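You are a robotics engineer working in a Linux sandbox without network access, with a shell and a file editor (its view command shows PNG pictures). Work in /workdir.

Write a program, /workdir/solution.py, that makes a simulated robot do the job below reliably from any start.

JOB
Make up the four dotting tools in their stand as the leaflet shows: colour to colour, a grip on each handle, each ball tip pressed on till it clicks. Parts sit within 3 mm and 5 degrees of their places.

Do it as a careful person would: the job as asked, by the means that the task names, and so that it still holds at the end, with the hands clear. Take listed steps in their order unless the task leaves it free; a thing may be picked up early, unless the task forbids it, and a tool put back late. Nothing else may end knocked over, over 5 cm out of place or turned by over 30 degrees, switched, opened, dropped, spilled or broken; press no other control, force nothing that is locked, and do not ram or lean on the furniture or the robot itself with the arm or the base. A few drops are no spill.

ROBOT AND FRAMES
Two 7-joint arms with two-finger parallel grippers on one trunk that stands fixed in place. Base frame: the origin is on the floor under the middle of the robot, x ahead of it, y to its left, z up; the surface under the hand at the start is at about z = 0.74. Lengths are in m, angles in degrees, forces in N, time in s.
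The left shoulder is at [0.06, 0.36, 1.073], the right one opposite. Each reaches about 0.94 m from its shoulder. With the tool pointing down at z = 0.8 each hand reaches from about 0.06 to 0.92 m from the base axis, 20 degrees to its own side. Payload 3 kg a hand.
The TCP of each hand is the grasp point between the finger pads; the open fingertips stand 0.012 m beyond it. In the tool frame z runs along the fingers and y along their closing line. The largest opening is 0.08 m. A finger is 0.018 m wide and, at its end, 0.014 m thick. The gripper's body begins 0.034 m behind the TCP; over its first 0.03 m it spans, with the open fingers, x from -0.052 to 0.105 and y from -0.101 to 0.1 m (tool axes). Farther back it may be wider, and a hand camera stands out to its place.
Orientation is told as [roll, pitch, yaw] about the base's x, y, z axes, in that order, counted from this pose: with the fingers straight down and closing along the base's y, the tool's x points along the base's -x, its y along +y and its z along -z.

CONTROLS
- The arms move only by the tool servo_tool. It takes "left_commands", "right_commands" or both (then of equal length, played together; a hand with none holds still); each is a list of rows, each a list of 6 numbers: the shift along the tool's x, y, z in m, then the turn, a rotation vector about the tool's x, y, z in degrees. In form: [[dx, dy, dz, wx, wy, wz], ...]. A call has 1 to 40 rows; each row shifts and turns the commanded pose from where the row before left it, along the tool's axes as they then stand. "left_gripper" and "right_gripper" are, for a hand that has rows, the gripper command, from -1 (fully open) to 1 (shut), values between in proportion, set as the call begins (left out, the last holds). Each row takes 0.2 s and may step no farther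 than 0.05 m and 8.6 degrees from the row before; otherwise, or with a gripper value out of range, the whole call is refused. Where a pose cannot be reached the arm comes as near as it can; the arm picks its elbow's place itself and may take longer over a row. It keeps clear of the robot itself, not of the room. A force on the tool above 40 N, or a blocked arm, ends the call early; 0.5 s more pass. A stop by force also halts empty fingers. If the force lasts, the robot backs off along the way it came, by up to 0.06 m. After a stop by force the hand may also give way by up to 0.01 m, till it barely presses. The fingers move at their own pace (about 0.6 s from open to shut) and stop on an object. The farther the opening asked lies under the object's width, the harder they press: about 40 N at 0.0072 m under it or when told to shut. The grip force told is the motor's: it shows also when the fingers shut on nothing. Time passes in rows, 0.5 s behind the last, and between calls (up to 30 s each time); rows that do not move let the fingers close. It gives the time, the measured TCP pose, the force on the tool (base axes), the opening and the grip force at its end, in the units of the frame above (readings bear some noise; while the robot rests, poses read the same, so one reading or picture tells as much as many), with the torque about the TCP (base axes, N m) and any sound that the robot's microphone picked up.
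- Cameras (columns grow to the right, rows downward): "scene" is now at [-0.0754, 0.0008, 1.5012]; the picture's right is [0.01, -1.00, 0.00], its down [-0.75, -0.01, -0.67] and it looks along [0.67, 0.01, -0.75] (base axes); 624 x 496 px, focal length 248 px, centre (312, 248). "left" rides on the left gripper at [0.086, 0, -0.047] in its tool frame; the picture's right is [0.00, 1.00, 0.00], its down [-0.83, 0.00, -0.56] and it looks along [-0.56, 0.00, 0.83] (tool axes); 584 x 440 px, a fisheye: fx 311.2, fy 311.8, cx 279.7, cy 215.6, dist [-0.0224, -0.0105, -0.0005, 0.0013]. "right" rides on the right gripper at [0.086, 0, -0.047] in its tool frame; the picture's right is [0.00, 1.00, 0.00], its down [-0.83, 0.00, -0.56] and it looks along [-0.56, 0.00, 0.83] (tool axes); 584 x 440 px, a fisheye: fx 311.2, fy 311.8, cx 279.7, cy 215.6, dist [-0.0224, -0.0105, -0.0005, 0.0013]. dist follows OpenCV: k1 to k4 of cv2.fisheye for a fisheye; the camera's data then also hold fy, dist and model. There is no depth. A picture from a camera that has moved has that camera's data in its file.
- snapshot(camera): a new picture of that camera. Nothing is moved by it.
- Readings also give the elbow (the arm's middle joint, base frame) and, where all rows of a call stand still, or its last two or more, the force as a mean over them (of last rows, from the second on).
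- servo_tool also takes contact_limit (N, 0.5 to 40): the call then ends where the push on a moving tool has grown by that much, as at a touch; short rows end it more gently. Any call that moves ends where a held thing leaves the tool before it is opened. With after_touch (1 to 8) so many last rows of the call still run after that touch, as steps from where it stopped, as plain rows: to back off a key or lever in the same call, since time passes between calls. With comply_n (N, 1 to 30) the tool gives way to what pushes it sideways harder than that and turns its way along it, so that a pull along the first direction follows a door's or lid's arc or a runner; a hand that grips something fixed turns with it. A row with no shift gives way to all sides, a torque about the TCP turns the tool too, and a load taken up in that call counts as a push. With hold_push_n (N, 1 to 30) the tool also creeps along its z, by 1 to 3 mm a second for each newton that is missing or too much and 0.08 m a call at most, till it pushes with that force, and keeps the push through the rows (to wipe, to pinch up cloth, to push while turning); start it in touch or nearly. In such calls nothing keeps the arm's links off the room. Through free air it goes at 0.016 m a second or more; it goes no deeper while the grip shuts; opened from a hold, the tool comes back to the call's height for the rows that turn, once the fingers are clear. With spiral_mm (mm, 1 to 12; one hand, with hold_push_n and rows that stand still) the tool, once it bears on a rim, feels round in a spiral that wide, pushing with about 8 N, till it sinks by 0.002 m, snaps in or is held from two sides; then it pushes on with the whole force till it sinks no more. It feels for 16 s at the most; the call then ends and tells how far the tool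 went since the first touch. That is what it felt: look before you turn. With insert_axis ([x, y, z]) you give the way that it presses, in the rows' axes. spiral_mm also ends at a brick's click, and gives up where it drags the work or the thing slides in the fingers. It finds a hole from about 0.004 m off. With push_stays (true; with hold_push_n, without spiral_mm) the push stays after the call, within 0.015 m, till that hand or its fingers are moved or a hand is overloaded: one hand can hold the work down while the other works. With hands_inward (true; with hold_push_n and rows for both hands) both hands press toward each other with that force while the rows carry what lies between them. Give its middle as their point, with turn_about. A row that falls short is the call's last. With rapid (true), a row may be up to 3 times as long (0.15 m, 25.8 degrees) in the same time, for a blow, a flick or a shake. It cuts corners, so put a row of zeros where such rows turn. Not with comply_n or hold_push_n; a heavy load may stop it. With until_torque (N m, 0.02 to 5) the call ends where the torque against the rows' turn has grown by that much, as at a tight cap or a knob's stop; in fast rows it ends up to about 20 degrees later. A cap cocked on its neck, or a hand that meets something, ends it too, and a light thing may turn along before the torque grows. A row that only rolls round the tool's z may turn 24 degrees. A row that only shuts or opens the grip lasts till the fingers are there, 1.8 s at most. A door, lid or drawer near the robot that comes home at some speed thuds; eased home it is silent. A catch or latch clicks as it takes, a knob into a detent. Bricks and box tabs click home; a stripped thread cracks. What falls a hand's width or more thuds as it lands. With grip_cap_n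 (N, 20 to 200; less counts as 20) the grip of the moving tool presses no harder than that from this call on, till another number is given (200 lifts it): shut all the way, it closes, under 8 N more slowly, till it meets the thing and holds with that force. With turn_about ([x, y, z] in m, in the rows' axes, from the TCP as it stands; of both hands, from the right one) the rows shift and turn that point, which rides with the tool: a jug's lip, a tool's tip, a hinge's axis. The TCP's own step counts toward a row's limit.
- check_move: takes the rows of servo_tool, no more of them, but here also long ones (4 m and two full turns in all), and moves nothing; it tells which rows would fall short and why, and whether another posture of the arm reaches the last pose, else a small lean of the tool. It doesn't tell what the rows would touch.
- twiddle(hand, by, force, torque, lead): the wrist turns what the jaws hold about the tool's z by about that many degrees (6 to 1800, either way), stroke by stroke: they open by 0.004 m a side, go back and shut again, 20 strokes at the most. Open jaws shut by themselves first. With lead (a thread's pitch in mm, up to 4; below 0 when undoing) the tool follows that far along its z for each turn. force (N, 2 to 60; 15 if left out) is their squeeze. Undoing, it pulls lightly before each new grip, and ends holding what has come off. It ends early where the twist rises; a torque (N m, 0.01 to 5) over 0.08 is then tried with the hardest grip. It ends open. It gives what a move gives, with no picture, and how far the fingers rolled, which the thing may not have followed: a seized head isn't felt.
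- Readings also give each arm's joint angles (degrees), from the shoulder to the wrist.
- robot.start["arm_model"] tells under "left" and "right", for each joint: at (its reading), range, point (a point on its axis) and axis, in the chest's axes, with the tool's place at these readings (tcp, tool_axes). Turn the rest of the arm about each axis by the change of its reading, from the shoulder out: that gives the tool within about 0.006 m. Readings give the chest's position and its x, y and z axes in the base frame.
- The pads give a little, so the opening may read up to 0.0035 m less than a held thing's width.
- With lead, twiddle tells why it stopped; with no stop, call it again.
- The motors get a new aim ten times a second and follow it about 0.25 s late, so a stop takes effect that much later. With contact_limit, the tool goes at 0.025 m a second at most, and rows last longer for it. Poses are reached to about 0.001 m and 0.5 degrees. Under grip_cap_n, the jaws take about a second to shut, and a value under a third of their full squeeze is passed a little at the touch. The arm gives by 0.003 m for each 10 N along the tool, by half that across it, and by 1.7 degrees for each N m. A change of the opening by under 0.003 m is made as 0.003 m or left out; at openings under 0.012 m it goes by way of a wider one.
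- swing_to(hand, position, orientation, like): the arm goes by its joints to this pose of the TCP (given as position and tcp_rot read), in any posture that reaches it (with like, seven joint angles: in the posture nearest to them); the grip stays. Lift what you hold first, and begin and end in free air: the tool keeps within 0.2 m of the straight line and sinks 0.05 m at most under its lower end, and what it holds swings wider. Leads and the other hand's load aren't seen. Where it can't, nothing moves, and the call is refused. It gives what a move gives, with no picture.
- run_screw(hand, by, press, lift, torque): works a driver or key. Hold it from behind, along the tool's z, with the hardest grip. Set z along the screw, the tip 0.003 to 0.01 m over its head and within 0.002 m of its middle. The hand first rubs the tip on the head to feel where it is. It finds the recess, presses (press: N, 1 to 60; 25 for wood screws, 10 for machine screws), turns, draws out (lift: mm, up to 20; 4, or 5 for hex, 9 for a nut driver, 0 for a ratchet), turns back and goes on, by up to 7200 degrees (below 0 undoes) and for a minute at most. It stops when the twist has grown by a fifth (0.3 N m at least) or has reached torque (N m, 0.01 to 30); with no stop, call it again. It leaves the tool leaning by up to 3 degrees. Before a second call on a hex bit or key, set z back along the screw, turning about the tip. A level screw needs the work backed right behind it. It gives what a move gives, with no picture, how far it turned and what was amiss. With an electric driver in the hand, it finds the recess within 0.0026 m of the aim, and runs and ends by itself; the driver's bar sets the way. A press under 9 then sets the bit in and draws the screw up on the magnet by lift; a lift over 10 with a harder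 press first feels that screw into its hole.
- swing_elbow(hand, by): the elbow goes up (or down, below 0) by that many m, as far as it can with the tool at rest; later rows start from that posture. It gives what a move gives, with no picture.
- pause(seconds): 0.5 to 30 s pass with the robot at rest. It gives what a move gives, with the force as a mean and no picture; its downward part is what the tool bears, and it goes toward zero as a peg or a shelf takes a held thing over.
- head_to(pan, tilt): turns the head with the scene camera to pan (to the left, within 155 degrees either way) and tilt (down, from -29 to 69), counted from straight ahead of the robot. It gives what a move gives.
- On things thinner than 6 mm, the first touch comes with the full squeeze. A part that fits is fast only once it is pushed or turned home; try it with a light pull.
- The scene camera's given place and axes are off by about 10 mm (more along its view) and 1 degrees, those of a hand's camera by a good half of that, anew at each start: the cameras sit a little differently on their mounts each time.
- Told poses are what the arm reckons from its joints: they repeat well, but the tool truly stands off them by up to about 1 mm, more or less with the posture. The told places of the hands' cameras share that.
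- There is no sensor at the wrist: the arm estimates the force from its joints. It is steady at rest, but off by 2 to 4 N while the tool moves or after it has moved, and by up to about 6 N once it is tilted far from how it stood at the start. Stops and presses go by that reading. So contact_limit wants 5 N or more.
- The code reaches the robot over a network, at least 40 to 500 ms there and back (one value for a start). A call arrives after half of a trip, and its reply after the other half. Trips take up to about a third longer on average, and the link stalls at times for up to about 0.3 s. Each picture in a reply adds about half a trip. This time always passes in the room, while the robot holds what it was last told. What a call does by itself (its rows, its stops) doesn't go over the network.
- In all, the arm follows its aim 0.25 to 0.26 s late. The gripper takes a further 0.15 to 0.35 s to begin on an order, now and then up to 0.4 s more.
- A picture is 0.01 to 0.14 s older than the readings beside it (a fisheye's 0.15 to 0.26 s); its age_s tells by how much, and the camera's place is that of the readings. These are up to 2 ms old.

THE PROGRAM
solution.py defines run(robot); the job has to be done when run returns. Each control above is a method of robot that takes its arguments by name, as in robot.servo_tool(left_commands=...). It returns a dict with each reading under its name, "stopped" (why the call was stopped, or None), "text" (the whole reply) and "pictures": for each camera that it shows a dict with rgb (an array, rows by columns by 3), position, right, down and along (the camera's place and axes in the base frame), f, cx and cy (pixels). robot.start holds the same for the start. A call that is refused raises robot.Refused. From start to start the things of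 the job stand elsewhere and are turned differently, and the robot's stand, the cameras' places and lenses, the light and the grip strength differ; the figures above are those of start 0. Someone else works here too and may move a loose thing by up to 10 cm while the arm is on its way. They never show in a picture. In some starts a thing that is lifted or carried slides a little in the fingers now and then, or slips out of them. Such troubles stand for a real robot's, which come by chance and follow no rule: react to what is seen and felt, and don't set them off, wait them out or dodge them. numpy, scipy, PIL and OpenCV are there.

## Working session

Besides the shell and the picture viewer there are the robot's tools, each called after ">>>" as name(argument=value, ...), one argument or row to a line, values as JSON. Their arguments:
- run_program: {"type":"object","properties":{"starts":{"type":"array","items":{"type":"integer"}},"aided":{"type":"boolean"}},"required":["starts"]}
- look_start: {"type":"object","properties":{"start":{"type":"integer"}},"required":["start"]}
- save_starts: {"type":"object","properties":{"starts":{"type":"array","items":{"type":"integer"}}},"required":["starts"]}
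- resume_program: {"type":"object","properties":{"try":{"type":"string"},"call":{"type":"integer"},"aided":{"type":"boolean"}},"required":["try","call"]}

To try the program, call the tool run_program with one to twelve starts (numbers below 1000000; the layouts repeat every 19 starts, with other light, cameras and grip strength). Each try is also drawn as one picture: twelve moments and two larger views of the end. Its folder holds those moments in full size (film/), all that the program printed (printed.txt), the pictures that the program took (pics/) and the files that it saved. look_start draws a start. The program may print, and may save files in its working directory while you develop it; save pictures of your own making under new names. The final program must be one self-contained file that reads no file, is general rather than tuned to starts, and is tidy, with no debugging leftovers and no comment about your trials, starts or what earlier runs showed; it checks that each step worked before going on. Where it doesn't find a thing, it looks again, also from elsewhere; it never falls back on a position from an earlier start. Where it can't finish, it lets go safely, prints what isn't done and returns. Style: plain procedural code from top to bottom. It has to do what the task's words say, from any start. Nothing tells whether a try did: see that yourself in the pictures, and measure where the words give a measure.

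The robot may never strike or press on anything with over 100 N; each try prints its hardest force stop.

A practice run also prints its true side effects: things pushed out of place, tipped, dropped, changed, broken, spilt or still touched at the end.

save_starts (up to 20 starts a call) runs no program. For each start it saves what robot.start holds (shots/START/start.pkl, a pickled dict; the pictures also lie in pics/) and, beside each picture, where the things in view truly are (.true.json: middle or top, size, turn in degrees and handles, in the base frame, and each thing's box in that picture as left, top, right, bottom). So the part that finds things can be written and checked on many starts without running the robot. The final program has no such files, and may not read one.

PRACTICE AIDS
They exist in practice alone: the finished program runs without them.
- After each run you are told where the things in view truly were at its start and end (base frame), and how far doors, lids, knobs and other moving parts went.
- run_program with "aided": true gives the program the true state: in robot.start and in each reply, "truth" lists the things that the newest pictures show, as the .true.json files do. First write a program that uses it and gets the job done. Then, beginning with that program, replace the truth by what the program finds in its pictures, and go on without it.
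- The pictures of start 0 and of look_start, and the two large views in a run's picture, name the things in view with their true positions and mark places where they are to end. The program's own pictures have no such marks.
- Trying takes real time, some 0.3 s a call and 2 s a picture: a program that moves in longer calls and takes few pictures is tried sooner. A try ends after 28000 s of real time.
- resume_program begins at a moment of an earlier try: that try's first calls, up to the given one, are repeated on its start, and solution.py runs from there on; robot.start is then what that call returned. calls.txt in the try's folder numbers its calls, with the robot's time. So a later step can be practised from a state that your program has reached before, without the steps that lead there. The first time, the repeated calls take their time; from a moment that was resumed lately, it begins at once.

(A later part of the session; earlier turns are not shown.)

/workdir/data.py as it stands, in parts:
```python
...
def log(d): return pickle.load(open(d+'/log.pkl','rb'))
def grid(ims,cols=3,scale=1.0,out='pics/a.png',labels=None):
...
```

```bash
cd /workdir; cat src/g_job.py
```

```text
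# ---------------------------------------------------------------- finding things

def within_reach(hand, place, reach):
    way = (place - shoulder(hand))[:2]
    return place[:2] - unit(way) * max(0, np.linalg.norm(way) - reach)


def lookouts(*likely):
    """Pairs of views over the table: first over the likely places, then ever farther from the first of them."""
    places = [np.clip(place[:2], LOOKOUTS.min(0), LOOKOUTS.max(0) + [0.1, 0]) for place in likely]
    places += sorted(LOOKOUTS, key=lambda place: apart(place, likely[0]))
    for number, place in enumerate(places):
        if any(apart(place, earlier) < 0.04 for earlier in places[:number]):
            continue
        hand = "left" if place[1] > 0 else "right"
        if S["hold"] and place[1] * SIDE[S["hold"]["hand"]] > -0.1:
            hand = S["hold"]["hand"]
        park(OTHER[hand])
        views = []
        for offset in SIDE[hand] * np.array([(0.02, 0.055), (-0.02, -0.055)]):
            position = np.r_[within_reach(hand, np.r_[np.minimum(place + offset, 0.76), 0], 0.73), 0.98 if S["hold"] else 0.96]
            travel(hand, position, [0, 15, 0], height=0.96)
            views.append(look(hand))
        yield views, place


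def view_stand_from(hand, place, swing, aside, height):
    """A view of the stand from about over that place, with the hand turned by swing and set aside."""
    park(OTHER[hand])
    yaw = bearing(place - shoulder(hand))
    position = within_reach(hand, place, 0.75) + aside * heading(yaw + 90)[:2]
    travel(hand, np.r_[position, height], [0, 0, yaw + swing], height=height)
    return look(hand)


def search_stand(hand, near):
    for views, place in lookouts(near):
        for view in views:
            guess = stand_guess(view, place, 0.35)
            if guess is not None:
                found = find_stand(view_stand_from(hand, guess[:3], 0, 0, 0.98 if S["hold"] else CRUISE), guess, 0.15)
                if found:
                    S["stand"] = found[0]
                    return
    raise Setback("the stand is not to be found")


def track_stand(view):
    found = fit_stand(view, S["stand"]) or find_stand(view, S["stand"], 0.25)
    if found:
        S["stand"] = found[0]
    return bool(found)


def calibrate(hand):
    """Learns from the stand's dots how this hand's camera sits on its mount."""
    for _ in range(3):
        sightings = []
        for swing, aside in ((-65, 0), (0, 0.05), (0, -0.05), (65, 0)):
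            view = view_stand_from(hand, S["stand"][:3], swing, aside, 0.9)
            found = find_stand(view, S["stand"], 0.25)
            if found:
                sightings.append((view, found[1], found[2]))
        if len(sightings) == 4:
            mount, stand, misfit = solve_mount(sightings, found[0])
            if misfit < 0.6:
                S["mount"][hand], S["stand"] = mount, stand
                return
        search_stand(hand, S["stand"][:3])
    raise Setback(f"the {hand} camera's views of the stand do not agree")


def sightings_of(kind, colour):
    """Loose parts of this sort, each with the views that show it: clear ones as they come, doubtful ones last."""
    doubtful = []
    for views, place in lookouts(S["near"], S["tray"][kind]):
        for part in sorted(spot(views, kind, colour, place, 0.24), key=lambda part: apart(middle(part), S["near"])):
            if part["match"] > CLEAR[kind] and sum(apart(middle(part), failed) < 0.03 for failed, _ in S["failed"]) < 2:
                yield part, views
            else:
                doubtful.append((part, views))
    yield from sorted(doubtful, key=lambda sighting: -sighting[0]["support"])


def neighbours(views, part):
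    """The small parts round this one, as obstacles."""
    sorts = [("grip", "grey")] + [("tip", colour) for colour in COLOURS]
    others = [other for sort in sorts for other in spot(views, *sort, middle(part), 0.13)]
    return [ball for other in others if apart(middle(other), middle(part)) > 0.012
            for ball in post(other["base"], along(other, length(other))[2], 0.008)]


# ---------------------------------------------------------------- picking up

def lying_grasp(part, yaw):
    position = along(part, BODY_GRASP)
    return np.r_[position[:2], max(position[2] + 0.0035, TABLE + 0.014)], np.array([0, 0, yaw])


def grasp_pose(part, tilt, yaw):
    if is_upright(part):
        return upright_pose(part["base"], top_hold(part["kind"], tilt), yaw)
    return lying_grasp(part, yaw + (bearing(part["axis"]) - yaw + 180) % 360 - 180)


def choose_grasp(part, colour, balls):
    """The hand, tilt and yaw that take this part most cheaply toward its seat."""
    placing, balls = placing_costs(part["kind"], colour), balls + stand_posts()
    options = []
    for hand in SIDE:
        if is_upright(part):
            for tilt in TILTS:
                cost, pose = best_yaw(hand, part["base"], top_hold(part["kind"], tilt), balls)
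                options.append((cost + min(placing[hand, tilt], RELAY_COST + tilt / 15), hand, tilt, pose[1][2]))
        else:
            onward = min([RELAY_COST] + [placing[OTHER[hand], tilt] for tilt in TILTS])
            for yaw in bearing(part["axis"]) + np.array([-360, 0, 360]):
                options.append((pose_cost(hand, *lying_grasp(part, yaw), np.array(balls)) + onward, hand, 0, yaw))
    cost, *grasp = min(options)
    return grasp if cost < np.inf else None


def take(hand, part, tilt, yaw):
    """Comes down on a sighted part, measuring it on the way, and lifts it."""
    kind = part["kind"]
    park(OTHER[hand])
    position, angles = grasp_pose(part, tilt, yaw)
    travel(hand, np.r_[position[:2], max(0.905, position[2] + 0.1)], angles, OPEN)
    views = [look(hand)]
    move(hand, [(position + UP * 0.05, angles)] * 2, step=0.025)
    views.append(look(hand))
    part = fit_loose(views, part, 0.002)
    if fit_still(views[-1], part) < FAINT[kind] or part["stray"] > 5:
        raise Setback(f"the {kind} is no longer where it was seen")
    position, angles = grasp_pose(part, tilt, yaw)
    settle(hand, position + UP * 0.04, angles)
    shift(hand, position - measured(hand)[0], step=0.005, contact_limit=10)
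    if measured(hand)[0][2] - position[2] > 0.003:
        raise Setback(f"the hand met something beside the {kind}")
    views.append(look(hand))
    part = fit_loose(views, part, 0.001)
    if fit_still(views[-1], part) < FAINT[kind]:
        raise Setback(f"the {kind} is not between the fingers")
    close_on(hand, part)
    shift(hand, UP * 0.05, step=0.02)
    check_hold(look(hand))


def close_on(hand, part):
    """Shuts the fingers, checks the width, and notes how the part sits between them."""
    set_jaws(hand, 0)
    hold = to_tool(hand, part)
    height = -hold["base"] @ hold["axis"]
    width = 2 * np.interp(min(height, 0.01) if part["kind"] == "tip" else height, *profile(part)[:, :2].T)
    if not width - 0.003 < opening_of(hand) < width + 0.001:
        set_jaws(hand, OPEN)
        raise Setback(f"the fingers missed the {part['kind']}")
    grasped, axis = along(hold, height) * [1, 0, 1], unit(hold["axis"] * [1, 0, 1])
    S["hold"] = dict(kind=part["kind"], colour=part["colour"], hand=hand, base=grasped - height * axis, axis=axis,
                     width=opening_of(hand), grasped=height, doubts=0)


def pick_up(kind, colour):
    for part, views in sightings_of(kind, "grey" if kind == "grip" else colour):
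        grasp = choose_grasp(part, colour, neighbours(views, part))
        if grasp:
            S["near"] = middle(part)
            return take(grasp[0], part, *grasp[1:])
    raise Setback(f"no {kind} was found that a hand can take")


def check_hold(view):
    """Measures the held part again, and follows it if it has slid."""
    hold = S["hold"]
    hand = hold["hand"]
    if opening_of(hand) < 0.001:
        raise Setback(f"the {hold['kind']} has slipped out")
    part, pivot = to_room(hand, hold), -hold["base"] @ hold["axis"]
    closing = axes(measured(hand)[1])[:, 1]
    sideways, down = np.cross(closing, part["axis"]), -across(closing, UP)[:, 0]
    fits = [fit_part([view], part, sideways, [0.0003, 0.0012, 0.0003, 0.006, 0.005], pivot)]
    for drop in np.arange(-0.003, 0.022, 0.003):
        slid = dict(part, base=part["base"] + drop * down)
        fit = fit_part([view], slid, sideways, [0.0005, 0.0012, 0.0015, 0.02, 0.005], pivot - drop * down @ part["axis"])
        fits.append(dict(fit, match=fit["match"] - 0.06))
    nudges = [sign * np.eye(5)[k] for k in (0, 2, 3) for sign in (-1, 1)] + [np.zeros(5)]
    fit = fit_part([view], part, sideways, [0.003, 0.0012, 0.004, 0.1, 0.01], pivot, nudges)
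    fits.append(dict(fit, match=fit["match"] - 0.16))
    S["hold"] = to_tool(hand, max(fits, key=lambda fit: fit["match"]))


def holds_well():
    """Whether the held part still sits deep enough between the pads to be seated."""
    hold = S["hold"]
    slid = -hold["base"] @ hold["axis"] - hold["grasped"]
    return (hold["doubts"] < 2 and abs(opening_of(hold["hand"]) - hold["width"]) < 0.0015
            and slid < {"handle": 0.025, "grip": 0.011, "tip": 0.005}[hold["kind"]])


# ---------------------------------------------------------------- passing a part on

def hand_over(tilt):
    """One hand holds a handle out by its body, pin toward the other hand, which takes it by the neck.

    The right hand holds it out almost level, which keeps its elbow away from the window.
    """
    giver = S["hold"]["hand"]
    taker = OTHER[giver]
    meeting, offered = ((0, CRUISE), [0, -45, -90]) if giver == "left" else ((0.04, 1.0), [0, -10, 90])
    park(taker)
    travel(giver, np.r_[np.clip(S["stand"][0] - 0.1, 0.5, 0.62), meeting], offered)
    check_hold(look(giver))
    part = to_room(giver, S["hold"])
    angles = angles_of(across(-part["axis"], -heading(0)) @ turn([0, np.radians(tilt), 0]))
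    travel(taker, along(part, 0.2), angles, OPEN, height=0.96)
    views = []
    for gap, slack in ((0.055, 0.003), (0.025, 0.001), (0, 0.001)):
        pose = along(part, GRASP_HEIGHT["handle"] + gap), angles
        move(taker, [pose, pose], step=0.02)
        views.append(look(taker))
        nudges = [np.zeros(5)] + [sign * np.eye(5)[k] for k in range(3) for sign in (-1, 1)]
        part = fit_part(views, part, heading(0), [slack, slack, slack, 0.008, 0.015], 0.06, nudges)
        if part["match"] < CLEAR["handle"] or opening_of(giver) < 0.001:
            raise Setback("the handle is not where it was held out")
    close_on(taker, part)
    set_jaws(giver, 0.035)
    shift(giver, -0.06 * axes(offered)[:, 2])
    check_hold(look(taker))
    park(giver)


def free_spot(hands, half):
    """A bare patch of the table near the stand that these hands reach."""
    for views, place in lookouts(np.array([S["stand"][0] - 0.06, 0.0])):
        options = []
        for x, y in itertools.product(np.arange(-0.18, 0.03, 0.02) + S["stand"][0], np.arange(-0.24, 0.25, 0.02)):
            spot_at = np.array([x, y, TABLE])
            cost = sum(min(strain(hand, spot_at + UP * 0.02, [0, tilt, 0]) for tilt in (0, -15)) for hand in hands)
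            if cost < np.inf and not over_stand(spot_at, 0.075):
                for view in views:
                    pixels = project(view, plane_grid(spot_at, half, 0.002))
                    patch = cv2.medianBlur(np.log(sample(view["rgb"], pixels) + 8), 5)
                    edges = cv2.morphologyEx(patch, cv2.MORPH_GRADIENT, np.ones((3, 3))).max(2) > 0.12
                    cost += 50 * (edges | ~in_picture(view, pixels)).mean()
                options.append((cost, x, y))
        if options:
            return np.r_[min(options)[1:], TABLE]
    raise Setback("there is no free spot on the table")


def set_down(hands):
    """Puts the held part on the table, where these hands can take it."""
    hand = S["hold"]["hand"]
    place = free_spot(hands, 0.065 if S["hold"]["kind"] == "handle" else 0.045)
    check_hold(look(hand))
    hold = S["hold"]
    if abs(hold["axis"][2]) > 0.5:
        position, angles = best_yaw(hand, place, hold, stand_posts())[1]
    else:
        position, angles = place + [-0.018, 0, 0.012], np.zeros(3)
    travel(hand, position + UP * 0.025, angles)
    if not shift(hand, -UP * 0.04, step=0.003, contact_limit=6):
        raise Setback("the table is not felt under the hand")
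    S["near"] = place
    let_go(hand)


def let_go(hand):
    set_jaws(hand, OPEN)
    S["hold"] = None
    position, angles = S["aim"][hand]
    move(hand, [(position + UP * 0.06, angles)] * 2, step=0.02)


# ---------------------------------------------------------------- seating a part

def fit_in_stand(views, kind, colour):
    """Fits a part where it should sit in the stand, with the play that it has there."""
    part = seated(kind, colour)
    if kind == "tip":
        return fit_part(views, part, heading(0), [0.0008, 0.0008, 0.0025, 0.01, 0.01], 0, [(0, 0, k, 0, 0) for k in (0, 1, 2)])
    return fit_part(views, part, heading(0), [0.0007, 0.0007, 0.0006, 0.007, 0.007], 0.014)


def shows_seated(views, kind, colour):
    track_stand(views[-1])
    fit = fit_in_stand(views, kind, colour)
    return (fit["match"] > 1.2 * FAINT[kind] and np.mean([paint_share(view, fit) for view in views]) > 0.65
            and (fit["base"] - seated(kind, colour)["base"])[2] < 0.003)


def views_of_hole(colour):
    place = hole(S["stand"], colour)
    hand = "left" if place[1] > 0 else "right"
    return [view_stand_from(hand, place, swing, 0, CRUISE) for swing in (-40, 40)]


def height_over_seat(hand, colour):
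    return (to_room(hand, S["hold"])["base"] - seated(S["hold"]["kind"], colour)["base"])[2]


def line_up(hand, colour, yaw):
    """Brings the held part just over its hole or pin, by what the camera shows of both."""
    kind, views = S["hold"]["kind"], []
    while len(views) < 2:
        before = hole(S["stand"], colour)
        base = before + UP * (ENTRY[kind] + 0.02 if views else 0.12)
        position, angles = upright_pose(base, S["hold"], yaw)
        if views:
            move(hand, [(np.r_[position[:2], S["aim"][hand][0][2]], angles), (position, angles), (position, angles)], step=0.025)
        else:
            travel(hand, position, angles, height=max(CRUISE, position[2]))
        views.append(look(hand))
        check_hold(views[-1])
        if not holds_well():
            raise Setback(f"the {kind} has slid in the fingers")
        if not track_stand(views[-1]) and len(views) == 1:
            search_stand(hand, before)
        if apart(hole(S["stand"], colour), before) > 0.012:
            raise Setback("the stand has been moved")
    target = hole(S["stand"], colour)
    if kind != "handle":
        below = fit_in_stand(views, KINDS[KINDS.index(kind) - 1], colour)
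        if below["match"] < FAINT[below["kind"]]:
            raise Setback(f"the {colour} {below['kind']} does not show in the stand")
        target = np.r_[along(below, length(below))[:2], target[2]]
    settle(hand, *upright_pose(target + UP * (ENTRY[kind] + 0.004), S["hold"], yaw))


def feel_for_hole(hand):
    axis = -axes(S["aim"][hand][1])[2]
    move(hand, [S["aim"][hand]] * 3, hold_push_n=8, spiral_mm=4, insert_axis=axis.tolist())


def slide_home(hand, colour):
    """Lowers a handle into its hole or a grip down a handle's neck, till it rests."""
    for attempt in range(4):
        if attempt == 2:
            feel_for_hole(hand)
        else:
            shift(hand, -UP * (height_over_seat(hand, colour) + 0.005), step=0.004, contact_limit=8)
        if height_over_seat(hand, colour) < 0.004:
            return
    raise Setback(f"the {S['hold']['kind']} does not go down")


def press_home(hand, colour):
    """Sets a tip on its pin and presses it on, little by little, till it clicks."""
    clicks, unloaded = S["clicks"], push_on(hand)
    shift(hand, -UP * (height_over_seat(hand, colour) + 0.003), step=0.004, contact_limit=8)
    for attempt, limit in enumerate((13, 16, 22)):
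        if S["clicks"] == clicks and (attempt or height_over_seat(hand, colour) > 0.007):
            feel_for_hole(hand)
        for _ in range(10):
            if S["clicks"] > clicks:
                return
            if push_on(hand) - unloaded > limit:
                break
            shift(hand, -UP * 0.002, step=0.002, grip_cap_n=200)
        shift(hand, UP * 0.004, grip_cap_n=200)
    S["hold"]["doubts"] += 1
    raise Setback("the tip does not click")


def seat(colour, yaw):
    hand, kind = S["hold"]["hand"], S["hold"]["kind"]
    park(OTHER[hand])
    line_up(hand, colour, yaw)
    if kind == "tip":
        press_home(hand, colour)
    else:
        slide_home(hand, colour)
    let_go(hand)
    if not shows_seated([look(hand)], kind, colour):
        raise Setback(f"the {kind} does not show in its place")


# ---------------------------------------------------------------- the job

def bring(kind, colour):
    """Takes a part from wherever it is, passing it on as needed, and seats it."""
    for _ in range(8):
        hold = S["hold"]
        if not hold:
            pick_up(kind, colour)
            continue
        hand = hold["hand"]
        if not holds_well():
            set_down([hand])
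            continue
        if abs(hold["axis"][2]) > 0.5:
            cost, pose = best_yaw(hand, seated(kind, colour)["base"], hold, stand_posts(colour))
            if cost < 2 * RELAY_COST:
                return seat(colour, pose[1][2])
        else:
            placing = placing_costs(kind, colour)
            cost, tilt = min((placing[OTHER[hand], tilt], tilt) for tilt in TILTS)
            if cost < RELAY_COST:
                hand_over(tilt)
                continue
        set_down(list(SIDE))
    raise Setback(f"neither hand can bring the {kind} to its place")


def recover():
    """After a setback: frees the hands and notes what they still hold."""
    S["reply"] = S["robot"].pause(seconds=1.5)
    if S["hold"]:
        S["hold"]["doubts"] += 1
        if opening_of(S["hold"]["hand"]) < 0.001:
            S["near"], S["hold"] = measured(S["hold"]["hand"])[0], None
    for hand in sorted(SIDE, key=lambda hand: bool(S["hold"]) and hand == S["hold"]["hand"]):
        position, angles = S["aim"][hand]
        try:
            if not S["hold"] or S["hold"]["hand"] != hand:
                set_jaws(hand, OPEN)
            if apart(position, PARKED * [1, SIDE[hand], 1]) > 0.02 or position[2] < 0.9:
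                S["failed"].append((position, angles))
                shift(hand, -0.04 * axes(angles)[:, 2] if position[2] > 0.9 else UP * 0.04, step=0.01)
            park(hand)
        except (Setback, S["robot"].Refused):
            swing_back(hand)


def fit_on(kind, colour):
    S["near"], S["failed"], brought = S["tray"][kind], [], False
    for _ in range(7):
        try:
            if not (brought and not S["hold"] and shows_seated(views_of_hole(colour), kind, colour)):
                bring(kind, colour)
            S["fitted"][colour].append(kind)
            return
        except (Setback, S["robot"].Refused) as setback:
            print(f"{colour} {kind}: {setback}")
            brought = brought or any(over_stand(measured(hand)[0], 0.01) for hand in SIDE)
            recover()
    if S["hold"]:
        set_down([S["hold"]["hand"]])


def run(robot):
    S.clear()
    S.update(robot=robot, reply=robot.start, aim={}, hold=None, stand=None, clicks=0, failed=[],
             mount={hand: np.zeros(6) for hand in SIDE}, fitted={colour: [] for colour in COLOURS})
    for hand in SIDE:
        S["aim"][hand] = measured(hand)
    try:
        for hand in ("right", "left"):
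            park(hand)
        search_stand("left", np.array([0.66, 0.05]))
        for hand in SIDE:
            calibrate(hand)
        S["tray"] = {kind: np.array([S["stand"][0] - 0.07, 0.28 if kind == "handle" else -0.28]) for kind in KINDS}
        for step, kind in enumerate(KINDS):
            for colour in sorted(COLOURS, key=lambda colour: -apart(hole(S["stand"], colour), shoulder("right"))):
                if len(S["fitted"][colour]) == step:
                    fit_on(kind, colour)
    except (Setback, robot.Refused) as setback:
        print("Stopped:", setback)
    recover()
    missing = [f"{colour} {kind}" for colour in COLOURS for kind in KINDS if kind not in S["fitted"][colour]]
    print("Not done: " + ", ".join(missing) if missing else "All four tools are made up.")
```

```bash
cd /workdir; cat src/c_stand.py dev.py lib.py data.py show.py build.sh; ls runs | tail -15
```

```text
# ---------------------------------------------------------------- the stand
# Its pose is (x, y, z, yaw): the middle of the row of holes, and the direction from red to blue.

def on_stand(stand, points):
    return stand[:3] + points @ turn(UP * np.radians(stand[3])).T


def hole(stand, colour):
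    return on_stand(stand, np.array([(COLOURS.index(colour) - 1.5) * HOLE_PITCH, 0, 0]))


def over_stand(point, margin):
    x, y, _ = (point - S["stand"][:3]) @ turn(UP * np.radians(S["stand"][3]))
    return abs(x) < 0.125 + margin and abs(y + 0.006) < 0.04 + margin


def flower_dots():
    """Every painted dot: its place on the stand, its radius and the number of its colour."""
    dots = [(np.array([(i - 1.5) * HOLE_PITCH, 0, 0]) + ring * heading(first + k * 360 / count), size, i)
            for i in range(4) for count, ring, first, size in FLOWER for k in range(count)]
    return [np.array(column) for column in zip(*dots)]


def stand_guess(view, around, half):
    """The best match for the row of four flowers near a place."""
    cell = 0.002
    grid = plane_grid(np.r_[around[:2], STAND_TOP], half, cell)
    top = sample(view["rgb"], project(view, grid))
    distance = np.linalg.norm(plane_grid(np.zeros(3), 0.032, cell), axis=-1)
    ring, rest = (distance > 0.009) & (distance < 0.022), (distance > 0.025) & (distance < 0.032)
    kernel = (ring / ring.sum() - rest / rest.sum()).astype(np.float32)
    maps = [cv2.filter2D(likeness(top, colour), -1, kernel) for colour in COLOURS]
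    roots = [np.sqrt(np.maximum(cv2.dilate(m, np.ones((5, 5))), 0)) for m in maps]
    best = (-1, 0, 0)
    for yaw in range(0, 360, 3):
        total = 0
        for i, root in enumerate(roots):
            dx, dy = np.round(heading(yaw)[:2] * (i - 1.5) * HOLE_PITCH / cell)
            total = total + cv2.warpAffine(root, np.array([[1, 0, -dy], [0, 1, -dx]]), root.shape, flags=cv2.INTER_NEAREST)
        best = max(best, (total.max(), yaw, total.argmax()))
    stand = np.r_[grid.reshape(-1, 3)[best[2]], best[1]]
    pixels, seen = [], []
    for colour, strength in zip(COLOURS, maps):
        near = np.where(np.linalg.norm(grid - hole(stand, colour), axis=-1) < 0.014, strength, 0)
        weight = np.maximum(near - 0.8 * near.max(), 0)[..., None]
        if near.max() > 0.15:
            pixels.append(project(view, (grid * weight).sum((0, 1)) / weight.sum()))
            seen.append([(COLOURS.index(colour) - 1.5) * HOLE_PITCH, 0, 0])
    if len(seen) < 2:
        return None
    return stand_through(view, stand, np.array(seen), np.array(pixels), 2.0)


def stand_through(view, stand, points, pixels, noise):
    """The stand's pose that puts these of its points on these pixels."""
    def misfit(x):
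        return np.r_[(project(view, on_stand(x, points)) - pixels).ravel() / noise, (x[2] - STAND_TOP) / 0.01]
    return least_squares(misfit, stand, loss="cauchy", x_scale=[1e-3, 1e-3, 1e-3, 1]).x


def measure_dots(view, stand):
    """The dots that show near where this pose puts them: their places on the stand, and their pixels."""
    places, sizes, numbers = flower_dots()
    patch = plane_grid(np.zeros(3), 1.2, 0.15).reshape(-1, 3)
    spread = np.linalg.norm(patch, axis=1)
    window = np.clip((1.2 - spread) / 0.15, 0, 1)
    bright = view["rgb"].max(2)
    found = places.copy()
    for _ in range(10):
        values = sample(bright, project(view, on_stand(stand, found[:, None] + sizes[:, None, None] * patch)))
        weight = np.maximum(values - 0.55 * np.percentile(values, 90, axis=1, keepdims=True), 0) * window + 1e-6
        found = found + 1.5 * sizes[:, None] * (weight @ patch) / weight.sum(1, keepdims=True)
    pixels = project(view, on_stand(stand, found))
    core, rim = values[:, spread < 0.6].mean(1), values[:, (spread > 1.05) & (spread < 1.25)].mean(1)
    paint = sample(view["rgb"], pixels)
    painted = np.choose(numbers, [likeness(paint, colour) for colour in COLOURS]) > 0.3
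    good = in_picture(view, pixels, 8) & painted & (rim < 0.85 * core) & (np.linalg.norm(found - places, axis=1) < 0.003)
    return places[good], pixels[good]


def fit_stand(view, stand):
    """Refines a pose on the dots. Gives it with the dots that agree, or None if too few do."""
    for noise in (1.0, 0.5, 0.3):
        points, pixels = measure_dots(view, stand)
        if len(points) < 16:
            return None
        stand = stand_through(view, stand, points, pixels, noise)
    agree = np.linalg.norm(project(view, on_stand(stand, points)) - pixels, axis=1) < 1.5
    if agree.sum() < max(16, 0.6 * len(points)) or np.ptp(points[agree, 0]) < 0.06 or abs(stand[2] - STAND_TOP) > 0.02:
        return None
    return stand, points[agree], pixels[agree]


def find_stand(view, around, half):
    guess = stand_guess(view, around, half)
    return None if guess is None else fit_stand(view, guess)


def solve_mount(sightings, stand):
    """How a camera sits on its hand, from several views of the stand. Gives the mount, the stand and the misfit."""
    def misfit(x):
        level = turn(np.r_[x[10:], 0])
        rows = [project(remounted(view, x[:6]), x[6:9] + (on_stand(x[6:10], points) - x[6:9]) @ level) - pixels
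                for view, points, pixels in sightings]
        return np.r_[np.concatenate(rows).ravel() / 0.3, x[:3] / 0.005, x[3:6] / 0.015, (x[8] - STAND_TOP) / 0.0002, x[10:] / 0.001]
    fit = least_squares(misfit, np.r_[np.zeros(6), stand, 0, 0], x_scale=[1e-3] * 9 + [0.3, 1e-3, 1e-3])
    return fit.x[:6], fit.x[6:10], 0.3 * np.median(np.abs(fit.fun))



# ---- development logging
import pickle, sys, traceback, builtins
LOG, OUT = [], []
def note(*a):
    OUT.append('%6.1f ' % S['reply']['t'] + ' '.join(map(str, a)))
def print(*a):
    builtins.print('%.0f' % S['reply']['t'], *[str(x)[:170] for x in a]); note('PRINT', *a)
def r_(v, k=1000, n=1): return np.round(np.asarray(v, float) * k, n).tolist()
def chain(k=2): return '<'.join(f.name for f in traceback.extract_stack()[:-k][::-1][:4] if f.name not in ('<lambda>', '<listcomp>', '<genexpr>'))
class Spy:
    def __init__(s, r): s.r = r; s.start = r.start; s.Refused = r.Refused
    def __getattr__(s, name):
        def call(**k):
            r = getattr(s.r, name)(**k)
            if name == 'snapshot':
                LOG.append(dict(tag=chain(3), hand=k['camera'], pic=r['pictures'][k['camera']], truth=r.get('truth'), t=S['reply']['t'],
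                                mount=S['mount'].get(k['camera']), hold=S['hold'], stand=S['stand'], fitted={c: list(v) for c, v in S['fitted'].items()},
                                pose={h: (S['reply'][h + '_position'], S['reply'][h + '_tcp_rot'], S['reply'][h + '_grip_width']) for h in SIDE}))
                note('PIC', len(LOG) - 1, k['camera'], LOG[-1]['tag'])
                if r.get('truth') and S['hold']:
                    p = to_room(S['hold']['hand'], S['hold']); c = [t for t in r['truth'] if p['kind'] in t['name'] and 'tray' not in t['name']]
                    if c:
                        t = min(c, key=lambda t: np.linalg.norm(t['centre'] - middle(p))); note('TRUTH held err', r_(middle(p) - t['centre']), 'tilt', t['tilt'])
            else:
                ex = [l[:150] for l in r['text'].split('\n') if l and not l.startswith(('t:', 'left_', 'right_', 'chest', 'head', 'stops so far'))]
                h = 'left' if 'left_commands' in k or k.get('hand') == 'left' else 'right'
                if h == 'right': ex += ['ELBOW %.3f' % r['right_elbow'][1]] * (r['right_elbow'][1] < -0.41)
                if name == 'check_move': note('check', ex)
                else: OUT.append('%6.1f   %s %s %s %s j%s F%s w%s %s %s' % (r['t'], name[:5], h[0], r_(r[h + '_position']), r[h + '_tcp_rot'], r_(r[h + '_joint angles'], 1, 0), r[h + '_contact_force'], r_(r[h + '_grip_width']), chain(), ex or ''))
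            return r
        return call
def _wrap(name, show):
    f = globals()[name]
    def g(*a, **k):
        r = f(*a, **k)
        note(name.upper(), show(r, *a, **k)); return r
    globals()[name] = g
def _p(p): return '%s %s base%s axis%s m=%.2f s=%.1f' % (p['kind'], p['colour'], r_(p['base']), r_(p['axis'], 57.3), p.get('match', -1), p.get('stray', -1))
def _fp(r, views, guess, *a, **k): return chain() + ' n%d ' % len(views) + _p(r) + ' d' + str(r_(r['base'] - guess['base']))
_fit_part = fit_part
def fit_part(views, guess, *a, **k):
    r = _fit_part(views, guess, *a, **k)
    if not any(f.name in ('spot', 'check_hold') for f in traceback.extract_stack()): note('FIT', _fp(r, views, guess))
    return r
_wrap('spot', lambda r, v, kind, c, *a: '%s %s ' % (kind, c) + str([(r_(middle(p), 1000, 0), round(p['match'], 2), is_upright(p)) for p in r[:6]]).replace('np.float64', '').replace('np.', ''))
_wrap('solve_mount', lambda r, *a: '%s %s stand %s misfit %.2f' % (r_(r[0][:3]), r_(r[0][3:], 57.3, 2), np.round(r[1], 4), r[2]))
_wrap('fit_stand', lambda r, *a: r and '%s %.2f n=%d' % (r_(r[0][:3]), r[0][3], len(r[1])))
_wrap('choose_grasp', lambda r, *a: r)
_wrap('check_hold', lambda r, *a: _p(S['hold']) + ' slid %.1f' % (1000 * (-S['hold']['base'] @ S['hold']['axis'] - S['hold']['grasped'])))
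_wrap('height_over_seat', lambda r, *a: r_(r))
_wrap('shows_seated', lambda r, *a: r)
_fit_on = fit_on
def fit_on(kind, colour):
    note('=====', kind, colour); return _fit_on(kind, colour)
_run = run
def run(robot):
    try: _run(Spy(robot))
    finally:
        pickle.dump(LOG, open('log.pkl', 'wb')); open('out.txt', 'w').write('\n'.join(OUT))
import glob
for f in sorted(glob.glob('/workdir/src/*.py')): exec(compile(open(f).read(),f,'exec'))
from data import *
import time
RUNS=sorted(glob.glob('/workdir/runs/00[789]*'))
def tru(e,name):
    L=[t for t in e['truth'] if t['name']==name]
    return L[0] if L else None
MOUNT=pickle.load(open('/workdir/mounts.pkl','rb'))
def vw(d,e): return make_view(e['pic'],MOUNT[d,e['hand']])
def side(v,p,ax,s0,s1,w=0.014,res=0.0001,raw=None):
    n=unit(np.cross(ax,p+ax*(s0+s1)/2-v['position']))
    P=p+np.arange(s1,s0,-res)[:,None,None]*ax+np.arange(-w,w,res)[None,:,None]*n
    uv=project(v,P).astype('float32')
    im=cv2.remap(v['rgb'] if raw is None else raw,uv[...,0],uv[...,1],cv2.INTER_CUBIC).astype('float32')
    return 255*(np.clip(im,0,255)/255)**0.7
def axes_(a): return Rotation.from_euler('xyz',a,degrees=True).as_matrix()@np.diag([-1.,1,-1])
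def vw(d,e):
    v=make_view(e['pic'],MOUNT[d,e['hand']])
    v['hands']=[(np.array(p),axes_(a),w) for p,a,w in e['pose'].values()]
    return v
def draw(v,parts,s=3,pad=25,box=None):
    P=[project(v,outline(p,v)[0]) for p in parts];A=np.concatenate(P)
    if box is None:
        lo=np.maximum(A.min(0)-pad,0).astype(int);hi=(A.max(0)+pad).astype(int)
    else: lo,hi=np.array(box[:2]),np.array(box[2:])
    im=v['rgb'][lo[1]:hi[1],lo[0]:hi[0]];im=255*(im/max(120,np.percentile(im,99))).clip(0,1)**0.7
    im=cv2.resize(im,None,fx=s,fy=s,interpolation=cv2.INTER_CUBIC).clip(0,255).astype('uint8')
    for p,c in zip(P,[(255,0,255),(0,255,255),(255,255,0)]*9):
        for q in p: cv2.circle(im,tuple(np.round(((q-lo+.5)*s-.5)*16).astype(int)),14,c,-1,cv2.LINE_AA,4)
    return im
def truepart(t):
    n=t['name'];kind='handle' if 'handle' in n else 'grip' if 'grip' in n else 'tip'
    p=dict(kind=kind,colour=None if kind=='grip' else n.split()[0])
    p['axis']=UP*np.cos(np.radians(t['tilt']))+heading(t['yaw']-90)*np.sin(np.radians(t['tilt']))
    p['base']=np.array(t['centre'])-p['axis']*length(p)/2
    return p
def nearest(e,name,p=None):
    if p is None: p=np.array(e['pose'][e['hand']][0])
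    L=[t for t in e['truth'] if t['name']==name]
    return min(L,key=lambda t:np.linalg.norm(np.array(t['centre'])-p)) if L else None
np.set_printoptions(precision=2,suppress=True,linewidth=200)
def lv(e):
    v=make_view(e['pic'],e['mount']); v['hands']=[(np.array(p),axes(a),w) for p,a,w in e['pose'].values()]; return v
def held(e):
    p,a,_=e['pose'][e['hold']['hand']]; h=e['hold']; return dict(h,base=np.array(p)+axes(a)@h['base'],axis=axes(a)@h['axis'])
import pickle,glob,numpy as np,cv2
from PIL import Image,ImageDraw
def log(d): return pickle.load(open(d+'/log.pkl','rb'))
def grid(ims,cols=3,scale=1.0,out='pics/a.png',labels=None):
    ims=[Image.fromarray(np.clip(i,0,255).astype('uint8')).convert('RGB') for i in ims]
    ims=[i.resize((int(i.width*scale),int(i.height*scale)),Image.BICUBIC) for i in ims]
    if labels:
        for i,l in zip(ims,labels): ImageDraw.Draw(i).text((3,3),str(l),fill=(255,255,0))
    w=max(i.width for i in ims);h=max(i.height for i in ims)
    M=Image.new('RGB',(w*cols,h*((len(ims)+cols-1)//cols)))
    for k,i in enumerate(ims): M.paste(i,((k%cols)*w,(k//cols)*h))
    M.save(out)
import sys,re
d,t0,t1=sys.argv[1],float(sys.argv[2]),float(sys.argv[3])
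pat=sys.argv[4] if len(sys.argv)>4 else None
for l in open(f'runs/{d}/out.txt'):
    t=float(l.split()[0])
    if t0<=t<=t1:
        l=re.sub(r'"(left|right) joints allow[^"]*",? ?','',l.rstrip()).replace('[]','').replace(', ',',').replace('.0,',',').replace('.0]',']').replace('fit_part<','').replace('move<','')
        if pat is None or re.search(pat,l): print(l[:230])
#!/bin/bash
cd /workdir; cat src/*.py > solution.py
if [ "$1" != final ]; then cat dev.py >> solution.py; fi
python3 -m pyflakes solution.py 2>/dev/null; python3 -c "import solution" && echo built
012_start3
012_start4
012_start6
013_start100
013_start101
013_start102
013_start103
013_start104
013_start105
013_start107
013_start108
013_start111
013_start95
013_start98
013_start99
```

```bash
cd /workdir; python3 show.py runs/013_start104 440 490 | cut -c1-220 | head -60; python3 show.py runs/013_start105 530 570 | cut -c1-220 | head -50
```

```text
Traceback (most recent call last):
  File "/workdir/show.py", line 4, in <module>
    for l in open(f'runs/{d}/out.txt'):
             ~~~~^^^^^^^^^^^^^^^^^^^^^
FileNotFoundError: [Errno 2] No such file or directory: 'runs/runs/013_start104/out.txt'
Traceback (most recent call last):
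  File "/workdir/show.py", line 4, in <module>
    for l in open(f'runs/{d}/out.txt'):
             ~~~~^^^^^^^^^^^^^^^^^^^^^
FileNotFoundError: [Errno 2] No such file or directory: 'runs/runs/013_start105/out.txt'
```

```bash
cd /workdir; python3 show.py 013_start104 440 490 | cut -c1-200 | head -50; echo; python3 show.py 013_start105 525 565 | cut -c1-200 | head -40; ls runs/013_start104; cat runs/013_start104/printed.txt
```

```text
 441.4   servo r [674.7,-225.3,960.3] [-0.1,15,0] j[13,29,-1,92,4,74,10] F[-2.9,-2.2,-0.5] w30.0 travel<lookouts<sightings_of 
 441.4 PIC 95 right lookouts<sightings_of<pick_up<bring
 441.4 SPOT grip grey [([631,-181,758],(0.61),True_)]
 441.4 SPOT grip grey [([631,-181,758],(0.61),True_)]
 441.4 SPOT tip red [([657,-300,766],(0.32),True_)]
 441.4 SPOT tip yellow [([677,-254,767],(0.41),True_)]
 441.4 SPOT tip green [([696,-208,766],(0.34),True_)]
 441.4 SPOT tip blue 
 441.4 CHOOSE_GRASP ['right',0,np.float64(12.0)]
 445.1   servo r [631.5,-180.9,905.4] [-0.2,-0.1,12] j[16,21,1,116,-1,43,6] F[0.3,-0.4,0] w30.0 travel<take<pick_up 
 445.1 PIC 96 right take<pick_up<bring<fit_on
 447.3   servo r [630.9,-181.4,815.3] [-0.2,-0.1,12] j[16,31,1,116,-1,33,6] F[0.5,-0.5,0.1] w30.0 take<pick_up<bring 
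 447.3 PIC 97 right take<pick_up<bring<fit_on
 447.3 FIT fit_loose<take<pick_up n2 grip grey base[631.1,-181,745.2] axis[-0,-0,57.3] m=0.67 s=0.5 d[0,-0.3,1.5]
 447.3 FIT fit_still<take<pick_up n1 grip grey base[631.1,-181,745.2] axis[-0,-0,57.3] m=0.60 s=0.1 d[0,0.1,0]
 448.8   servo r [632,-181.1,806.2] [-0.2,-0.1,11.9] j[16,32,1,116,-1,32,6] F[0.3,-0.4,-0.6] w30.0 settle<take<pick_up 
 449.8   servo r [630.8,-181.5,806.3] [-0.2,-0.1,12] j[16,32,1,116,-1,32,6] F[0.6,-0.9,-1.3] w30.0 shift<settle<take 
 450.7   servo r [630.8,-181.5,806.2] [-0.2,-0.1,11.9] j[16,32,1,116,-1,32,6] F[0.7,-0.9,-1.4] w30.0 shift<settle<take 
 451.7   servo r [631.5,-180.1,806.4] [-0.2,-0.1,12] j[17,32,1,116,-1,32,6] F[0,-0.9,-1.5] w30.0 shift<settle<take 
 454.3   servo r [630.3,-181.3,766] [-0.2,0,12] j[17,37,1,115,-1,28,6] F[0.1,0.2,1.5] w30.0 shift<take<pick_up 
 454.3 PIC 98 right take<pick_up<bring<fit_on
 454.3 FIT fit_loose<take<pick_up n3 grip grey base[630.9,-180.9,745.5] axis[-0.1,0,57.3] m=0.61 s=0.3 d[-0.2,0.1,0.3]
 454.3 FIT fit_still<take<pick_up n1 grip grey base[630.9,-180.7,745.5] axis[-0.1,-0,57.3] m=0.59 s=0.5 d[-0,0.2,-0]
 456.6   servo r [630.2,-181.4,765.8] [-0.2,-0.1,11.9] j[17,37,1,115,-1,28,6] F[0.1,0.1,1.6] w16.8 set_jaws<close_on<take 
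 458.1   servo r [630,-181.4,815.3] [-0.2,0,11.9] j[16,31,1,116,-1,33,6] F[-0.9,1.1,-2.5] w0.0 shift<take<pick_up ['stopped in row 3 (right hand): the held thing left the tool; the commanded pose is n
 458.1 PRINT blue grip: the right hand was stopped: stopped in row 3 (right hand): the held thing left the tool; the commanded pose is now the measured one
 460.4   pause r [630.2,-181.4,815.3] [-0.2,-0.1,12] j[16,31,1,116,-1,32,6] F[-0.8,1.1,-2.6] w0.0 recover<fit_on<fit_on<run
 462.1   servo l [520.5,389.9,1000.1] [-0.1,0,-0.2] j[-78,-31,72,138,35,57,-30] F[0.8,1.2,0.8] w29.6 set_jaws<recover<fit_on 
 464.1   servo r [630.2,-181.4,815.3] [-0.2,-0.1,12] j[16,31,1,116,-1,32,6] F[-0.8,1.1,-2.5] w30.0 set_jaws<recover<fit_on 
 465.9   servo r [630.3,-181.1,855.7] [-0.2,-0.1,11.9] j[16,26,1,117,-1,37,6] F[0.9,-0.5,-2.6] w30.0 shift<recover<fit_on 
 469.1   servo r [519.9,-389.7,1000] [0.2,-0.2,0.3] j[5,-10,-8,141,-2,49,-3] F[-0.4,0.1,-1] w30.0 travel<park<recover 
 471.4   servo r [610.1,-236.2,959.8] [-0.2,15.2,-0.3] j[12,18,-0,109,3,68,10] F[-0.6,-2.9,0.2] w30.0 travel<lookouts<sightings_of 
 471.4 PIC 99 right lookouts<sightings_of<pick_up<bring
 473.8   servo r [650,-125.9,960] [-0.2,15.2,-0.2] j[18,30,3,91,4,74,19] F[-1.3,-2.2,0.4] w30.0 travel<lookouts<sightings_of 
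 473.8 PIC 100 right lookouts<sightings_of<pick_up<bring
 473.8 SPOT grip grey 
 476.7   servo r [634.2,-334.9,959.8] [0.1,15.1,0] j[5,20,-3,106,2,69,1] F[-0.5,-0.2,-1.3] w30.0 travel<lookouts<sightings_of 
 476.7 PIC 101 right lookouts<sightings_of<pick_up<bring
 479.1   servo r [673.8,-224.5,959.8] [0,15.1,0] j[11,29,0,92,3,74,10] F[0,-3.2,0.5] w30.0 travel<lookouts<sightings_of 
 479.1 PIC 102 right lookouts<sightings_of<pick_up<bring
 479.1 SPOT grip grey 
 481.8   servo r [519.5,-175.3,960] [0,15,0] j[16,7,4,125,5,62,17] F[0.1,-0.7,-0.7] w30.0 travel<lookouts<sightings_of 
 481.8 PIC 103 right lookouts<sightings_of<pick_up<bring
 484.2   servo r [559.4,-65,959.7] [0,15.1,0] j[21,20,8,107,5,67,26] F[-1.5,-2.1,-2.4] w30.0 travel<lookouts<sightings_of 
 484.2 PIC 104 right lookouts<sightings_of<pick_up<bring
 484.2 SPOT grip grey 
 487.3   servo r [720.1,-175,959.5] [0,15,0.1] j[13,40,3,74,2,81,14] F[-1,-2.6,-0.8] w30.0 travel<lookouts<sightings_of 
 487.3 PIC 105 right lookouts<sightings_of<pick_up<bring
 489.5   servo r [732.5,-76.2,959.9] [0,15,0.1] j[19,53,4,52,2,89,22] F[-0.8,-0.8,-0.7] w30.0 travel<lookouts<sightings_of 
 489.5 PIC 106 right lookouts<sightings_of<pick_up<bring

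 525.1   servo r [659.3,9.1,854.6] [-0.1,-0.5,30] j[56,47,-30,89,28,52,-14] F[0.2,1.8,8.9] w13.2 shift<press_home<seat ['heard: snap']
 527.1   servo r [659.3,9.1,854.9] [-0.1,-0.5,30] j[56,47,-30,89,28,52,-14] F[0.4,2.3,1] w30.2 set_jaws<let_go<seat 
 528.5   servo r [658.7,8.5,910.9] [-0.3,-0.1,29.9] j[57,42,-32,88,24,57,-12] F[0,-0.7,0.3] w30.2 let_go<seat<bring 
 528.5 PIC 133 right seat<bring<fit_on<fit_on
 528.5 FIT_STAND [685.3,-0.8,777.7] 340.25 n=71
 528.5 FIT fit_in_stand<shows_seated<g n1 tip yellow base[657.3,9.2,842.3] axis[-0.1,0.1,57.3] m=0.52 s=0.5 d[0.3,-0.1,0.5]
 528.5 SHOWS_SEATED True
 528.5 ===== tip red
 532.4   servo r [595.5,-335.8,959.6] [-0.1,15.2,0] j[50,21,-51,115,17,68,-10] F[-0.8,1,0.6] w30.2 travel<lookouts<sightings_of 
 532.4 PIC 134 right lookouts<sightings_of<pick_up<bring
 534.4   servo r [634.9,-225,959.1] [-0.1,15.2,0] j[51,30,-45,102,23,74,-3] F[-0.5,-1.1,-0.5] w30.2 travel<lookouts<sightings_of 
 534.4 PIC 135 right lookouts<sightings_of<pick_up<bring
 534.4 SPOT tip red [([630,-344,764],(0.4),True_)]
 534.4 SPOT grip grey 
 534.4 SPOT tip red [([630,-344,764],(0.4),True_)]
 534.4 SPOT tip yellow 
 534.4 SPOT tip green 
 534.4 SPOT tip blue 
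 534.4 CHOOSE_GRASP ['right',0,np.float64(0.0)]
 537.3   servo r [630.2,-344.8,904.2] [0.1,0.3,-0.1] j[48,25,-47,121,27,45,-16] F[0.7,0.4,0.2] w30.2 travel<take<pick_up 
 537.3 PIC 136 right take<pick_up<bring<fit_on
 539.0   servo r [630.4,-345.1,809.9] [0.1,0,0.3] j[40,36,-38,120,38,36,-24] F[-0.2,1.2,0.4] w30.2 take<pick_up<bring 
 539.0 PIC 137 right take<pick_up<bring<fit_on
 539.0 FIT fit_loose<take<pick_up n2 tip red base[630.3,-344.4,745.2] axis[-0.1,-0.1,57.3] m=0.47 s=0.3 d[0.2,-0.2,-0.5]
 539.0 FIT fit_still<take<pick_up n1 tip red base[630.4,-344.4,745.2] axis[-0.1,-0.1,57.3] m=0.49 s=0.2 d[0.1,-0,0]
 540.1   servo r [630.4,-344.5,800.2] [0.1,0,0.3] j[40,37,-37,120,39,35,-25] F[0.4,0.8,1.6] w30.2 settle<take<pick_up 
 542.5   servo r [630.9,-344.2,761.1] [0.1,0,-0.1] j[36,42,-32,118,42,32,-27] F[0.4,0.1,1.3] w30.2 shift<take<pick_up 
 542.5 PIC 138 right take<pick_up<bring<fit_on
 542.5 FIT fit_loose<take<pick_up n3 tip red base[630.3,-344.8,745.3] axis[-0.2,-0.1,57.3] m=0.46 s=0.4 d[-0.1,-0.4,0.1]
 542.5 FIT fit_still<take<pick_up n1 tip red base[630.4,-344.9,745.3] axis[-0.2,-0.1,57.3] m=0.62 s=0.5 d[0.1,-0.2,0]
 544.4   servo r [630.8,-344.4,761] [0.1,0,-0.1] j[36,42,-32,118,42,32,-27] F[0.4,-0.3,1] w13.0 set_jaws<close_on<take 
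 545.6   servo r [630.1,-344.2,811.2] [0.1,0,-0.1] j[40,36,-37,120,37,36,-23] F[-0.3,-0.1,-0.3] w13.0 shift<take<pick_up 
 545.6 PIC 139 right take<pick_up<bring<fit_on
 545.6 CHECK_HOLD tip red base[0.3,0.6,15.4] axis[0.2,-0,-57.3] m=0.72 s=1.2 slid -0.3
 549.2   servo r [606.2,-36.1,930.3] [-0.3,0.4,29.6] j[64,29,-36,106,21,52,-12] F[-0.3,-0.2,-0.7] w0.0 travel<line_up<seat ['heard: thud','stopped in row 14 (right hand): the held thing left the tool;
 549.2 PRINT red tip: the right hand was stopped: stopped in row 14 (right hand): the held thing left the tool; the commanded pose is now the measured one
 551.3   pause r [606.1,-36.3,930.4] [-0.2,0.4,29.5] j[64,29,-36,106,21,52,-12] F[0.7,0.6,-0.2] w0.0 recover<fit_on<fit_on<run
 552.5   servo l [521.7,390.1,1000.2] [0,0,-0.3] j[-75,-26,70,139,31,55,-27] F[-0.2,-0.2,-0.2] w29.7 set_jaws<recover<fit_on 
 554.1   servo r [606.1,-36.3,930.4] [-0.2,0.4,29.5] j[64,29,-36,106,21,52,-12] F[0.5,0.5,-0.4] w30.0 set_jaws<recover<fit_on 
 555.5   servo r [606.3,-35.2,970.3] [-0.2,0.3,29.5] j[64,26,-38,105,18,56,-10] F[-0.7,-0.2,1] w30.0 shift<recover<fit_on 
calls.txt
film
film.png
log.pkl
out.txt
pics
printed.txt
solution.py
458 blue grip: the right hand was stopped: stopped in row 3 (right hand): the held thing left the tool; the commanded pose is now the measured one
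529 blue grip: no grip was found that a hand can take
598 blue grip: no grip was found that a hand can take
679 blue grip: the grip is no longer where it was seen
755 blue grip: no grip was found that a hand can take
830 blue grip: no grip was found that a hand can take
910 blue grip: no grip was found that a hand can take
1063 Not done: blue grip, blue tip
```

```bash
cd /workdir; python3 show.py 013_start105 555 620 'PIC|SPOT|PRINT' | cut -c1-160 | head -20; cat > t19.py <<'E'
from lib import *
A=log('runs/013_start104');B=log('runs/013_start105')
ims=[A[99]['pic']['rgb'],A[100]['pic']['rgb'],B[140]['pic']['rgb'],B[141]['pic']['rgb']]
grid(ims,2,1.3)
E
python3 t19.py
```

```text
 561.5 PIC 140 right lookouts<sightings_of<pick_up<bring
 563.5 PIC 141 right lookouts<sightings_of<pick_up<bring
 563.5 SPOT tip red 
 567.4 PIC 142 right lookouts<sightings_of<pick_up<bring
 569.4 PIC 143 right lookouts<sightings_of<pick_up<bring
 569.4 SPOT tip red [([598,-108,759],(0.33),True_)]
 571.6 PIC 144 right lookouts<sightings_of<pick_up<bring
 573.6 PIC 145 right lookouts<sightings_of<pick_up<bring
 573.6 SPOT tip red [([596,-104,759],(0.35),True_)]
 573.6 SPOT grip grey 
 573.6 SPOT tip red [([596,-104,759],(0.36),True_)]
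 573.6 SPOT tip yellow 
 573.6 SPOT tip green 
 573.6 SPOT tip blue 
 577.7 PIC 146 right take<pick_up<bring<fit_on
 579.5 PIC 147 right take<pick_up<bring<fit_on
 583.2 PIC 148 right take<pick_up<bring<fit_on
 583.2 PRINT red tip: the tip is not between the fingers
 595.8 PIC 149 right lookouts<sightings_of<pick_up<bring
 597.8 PIC 150 right lookouts<sightings_of<pick_up<bring
```

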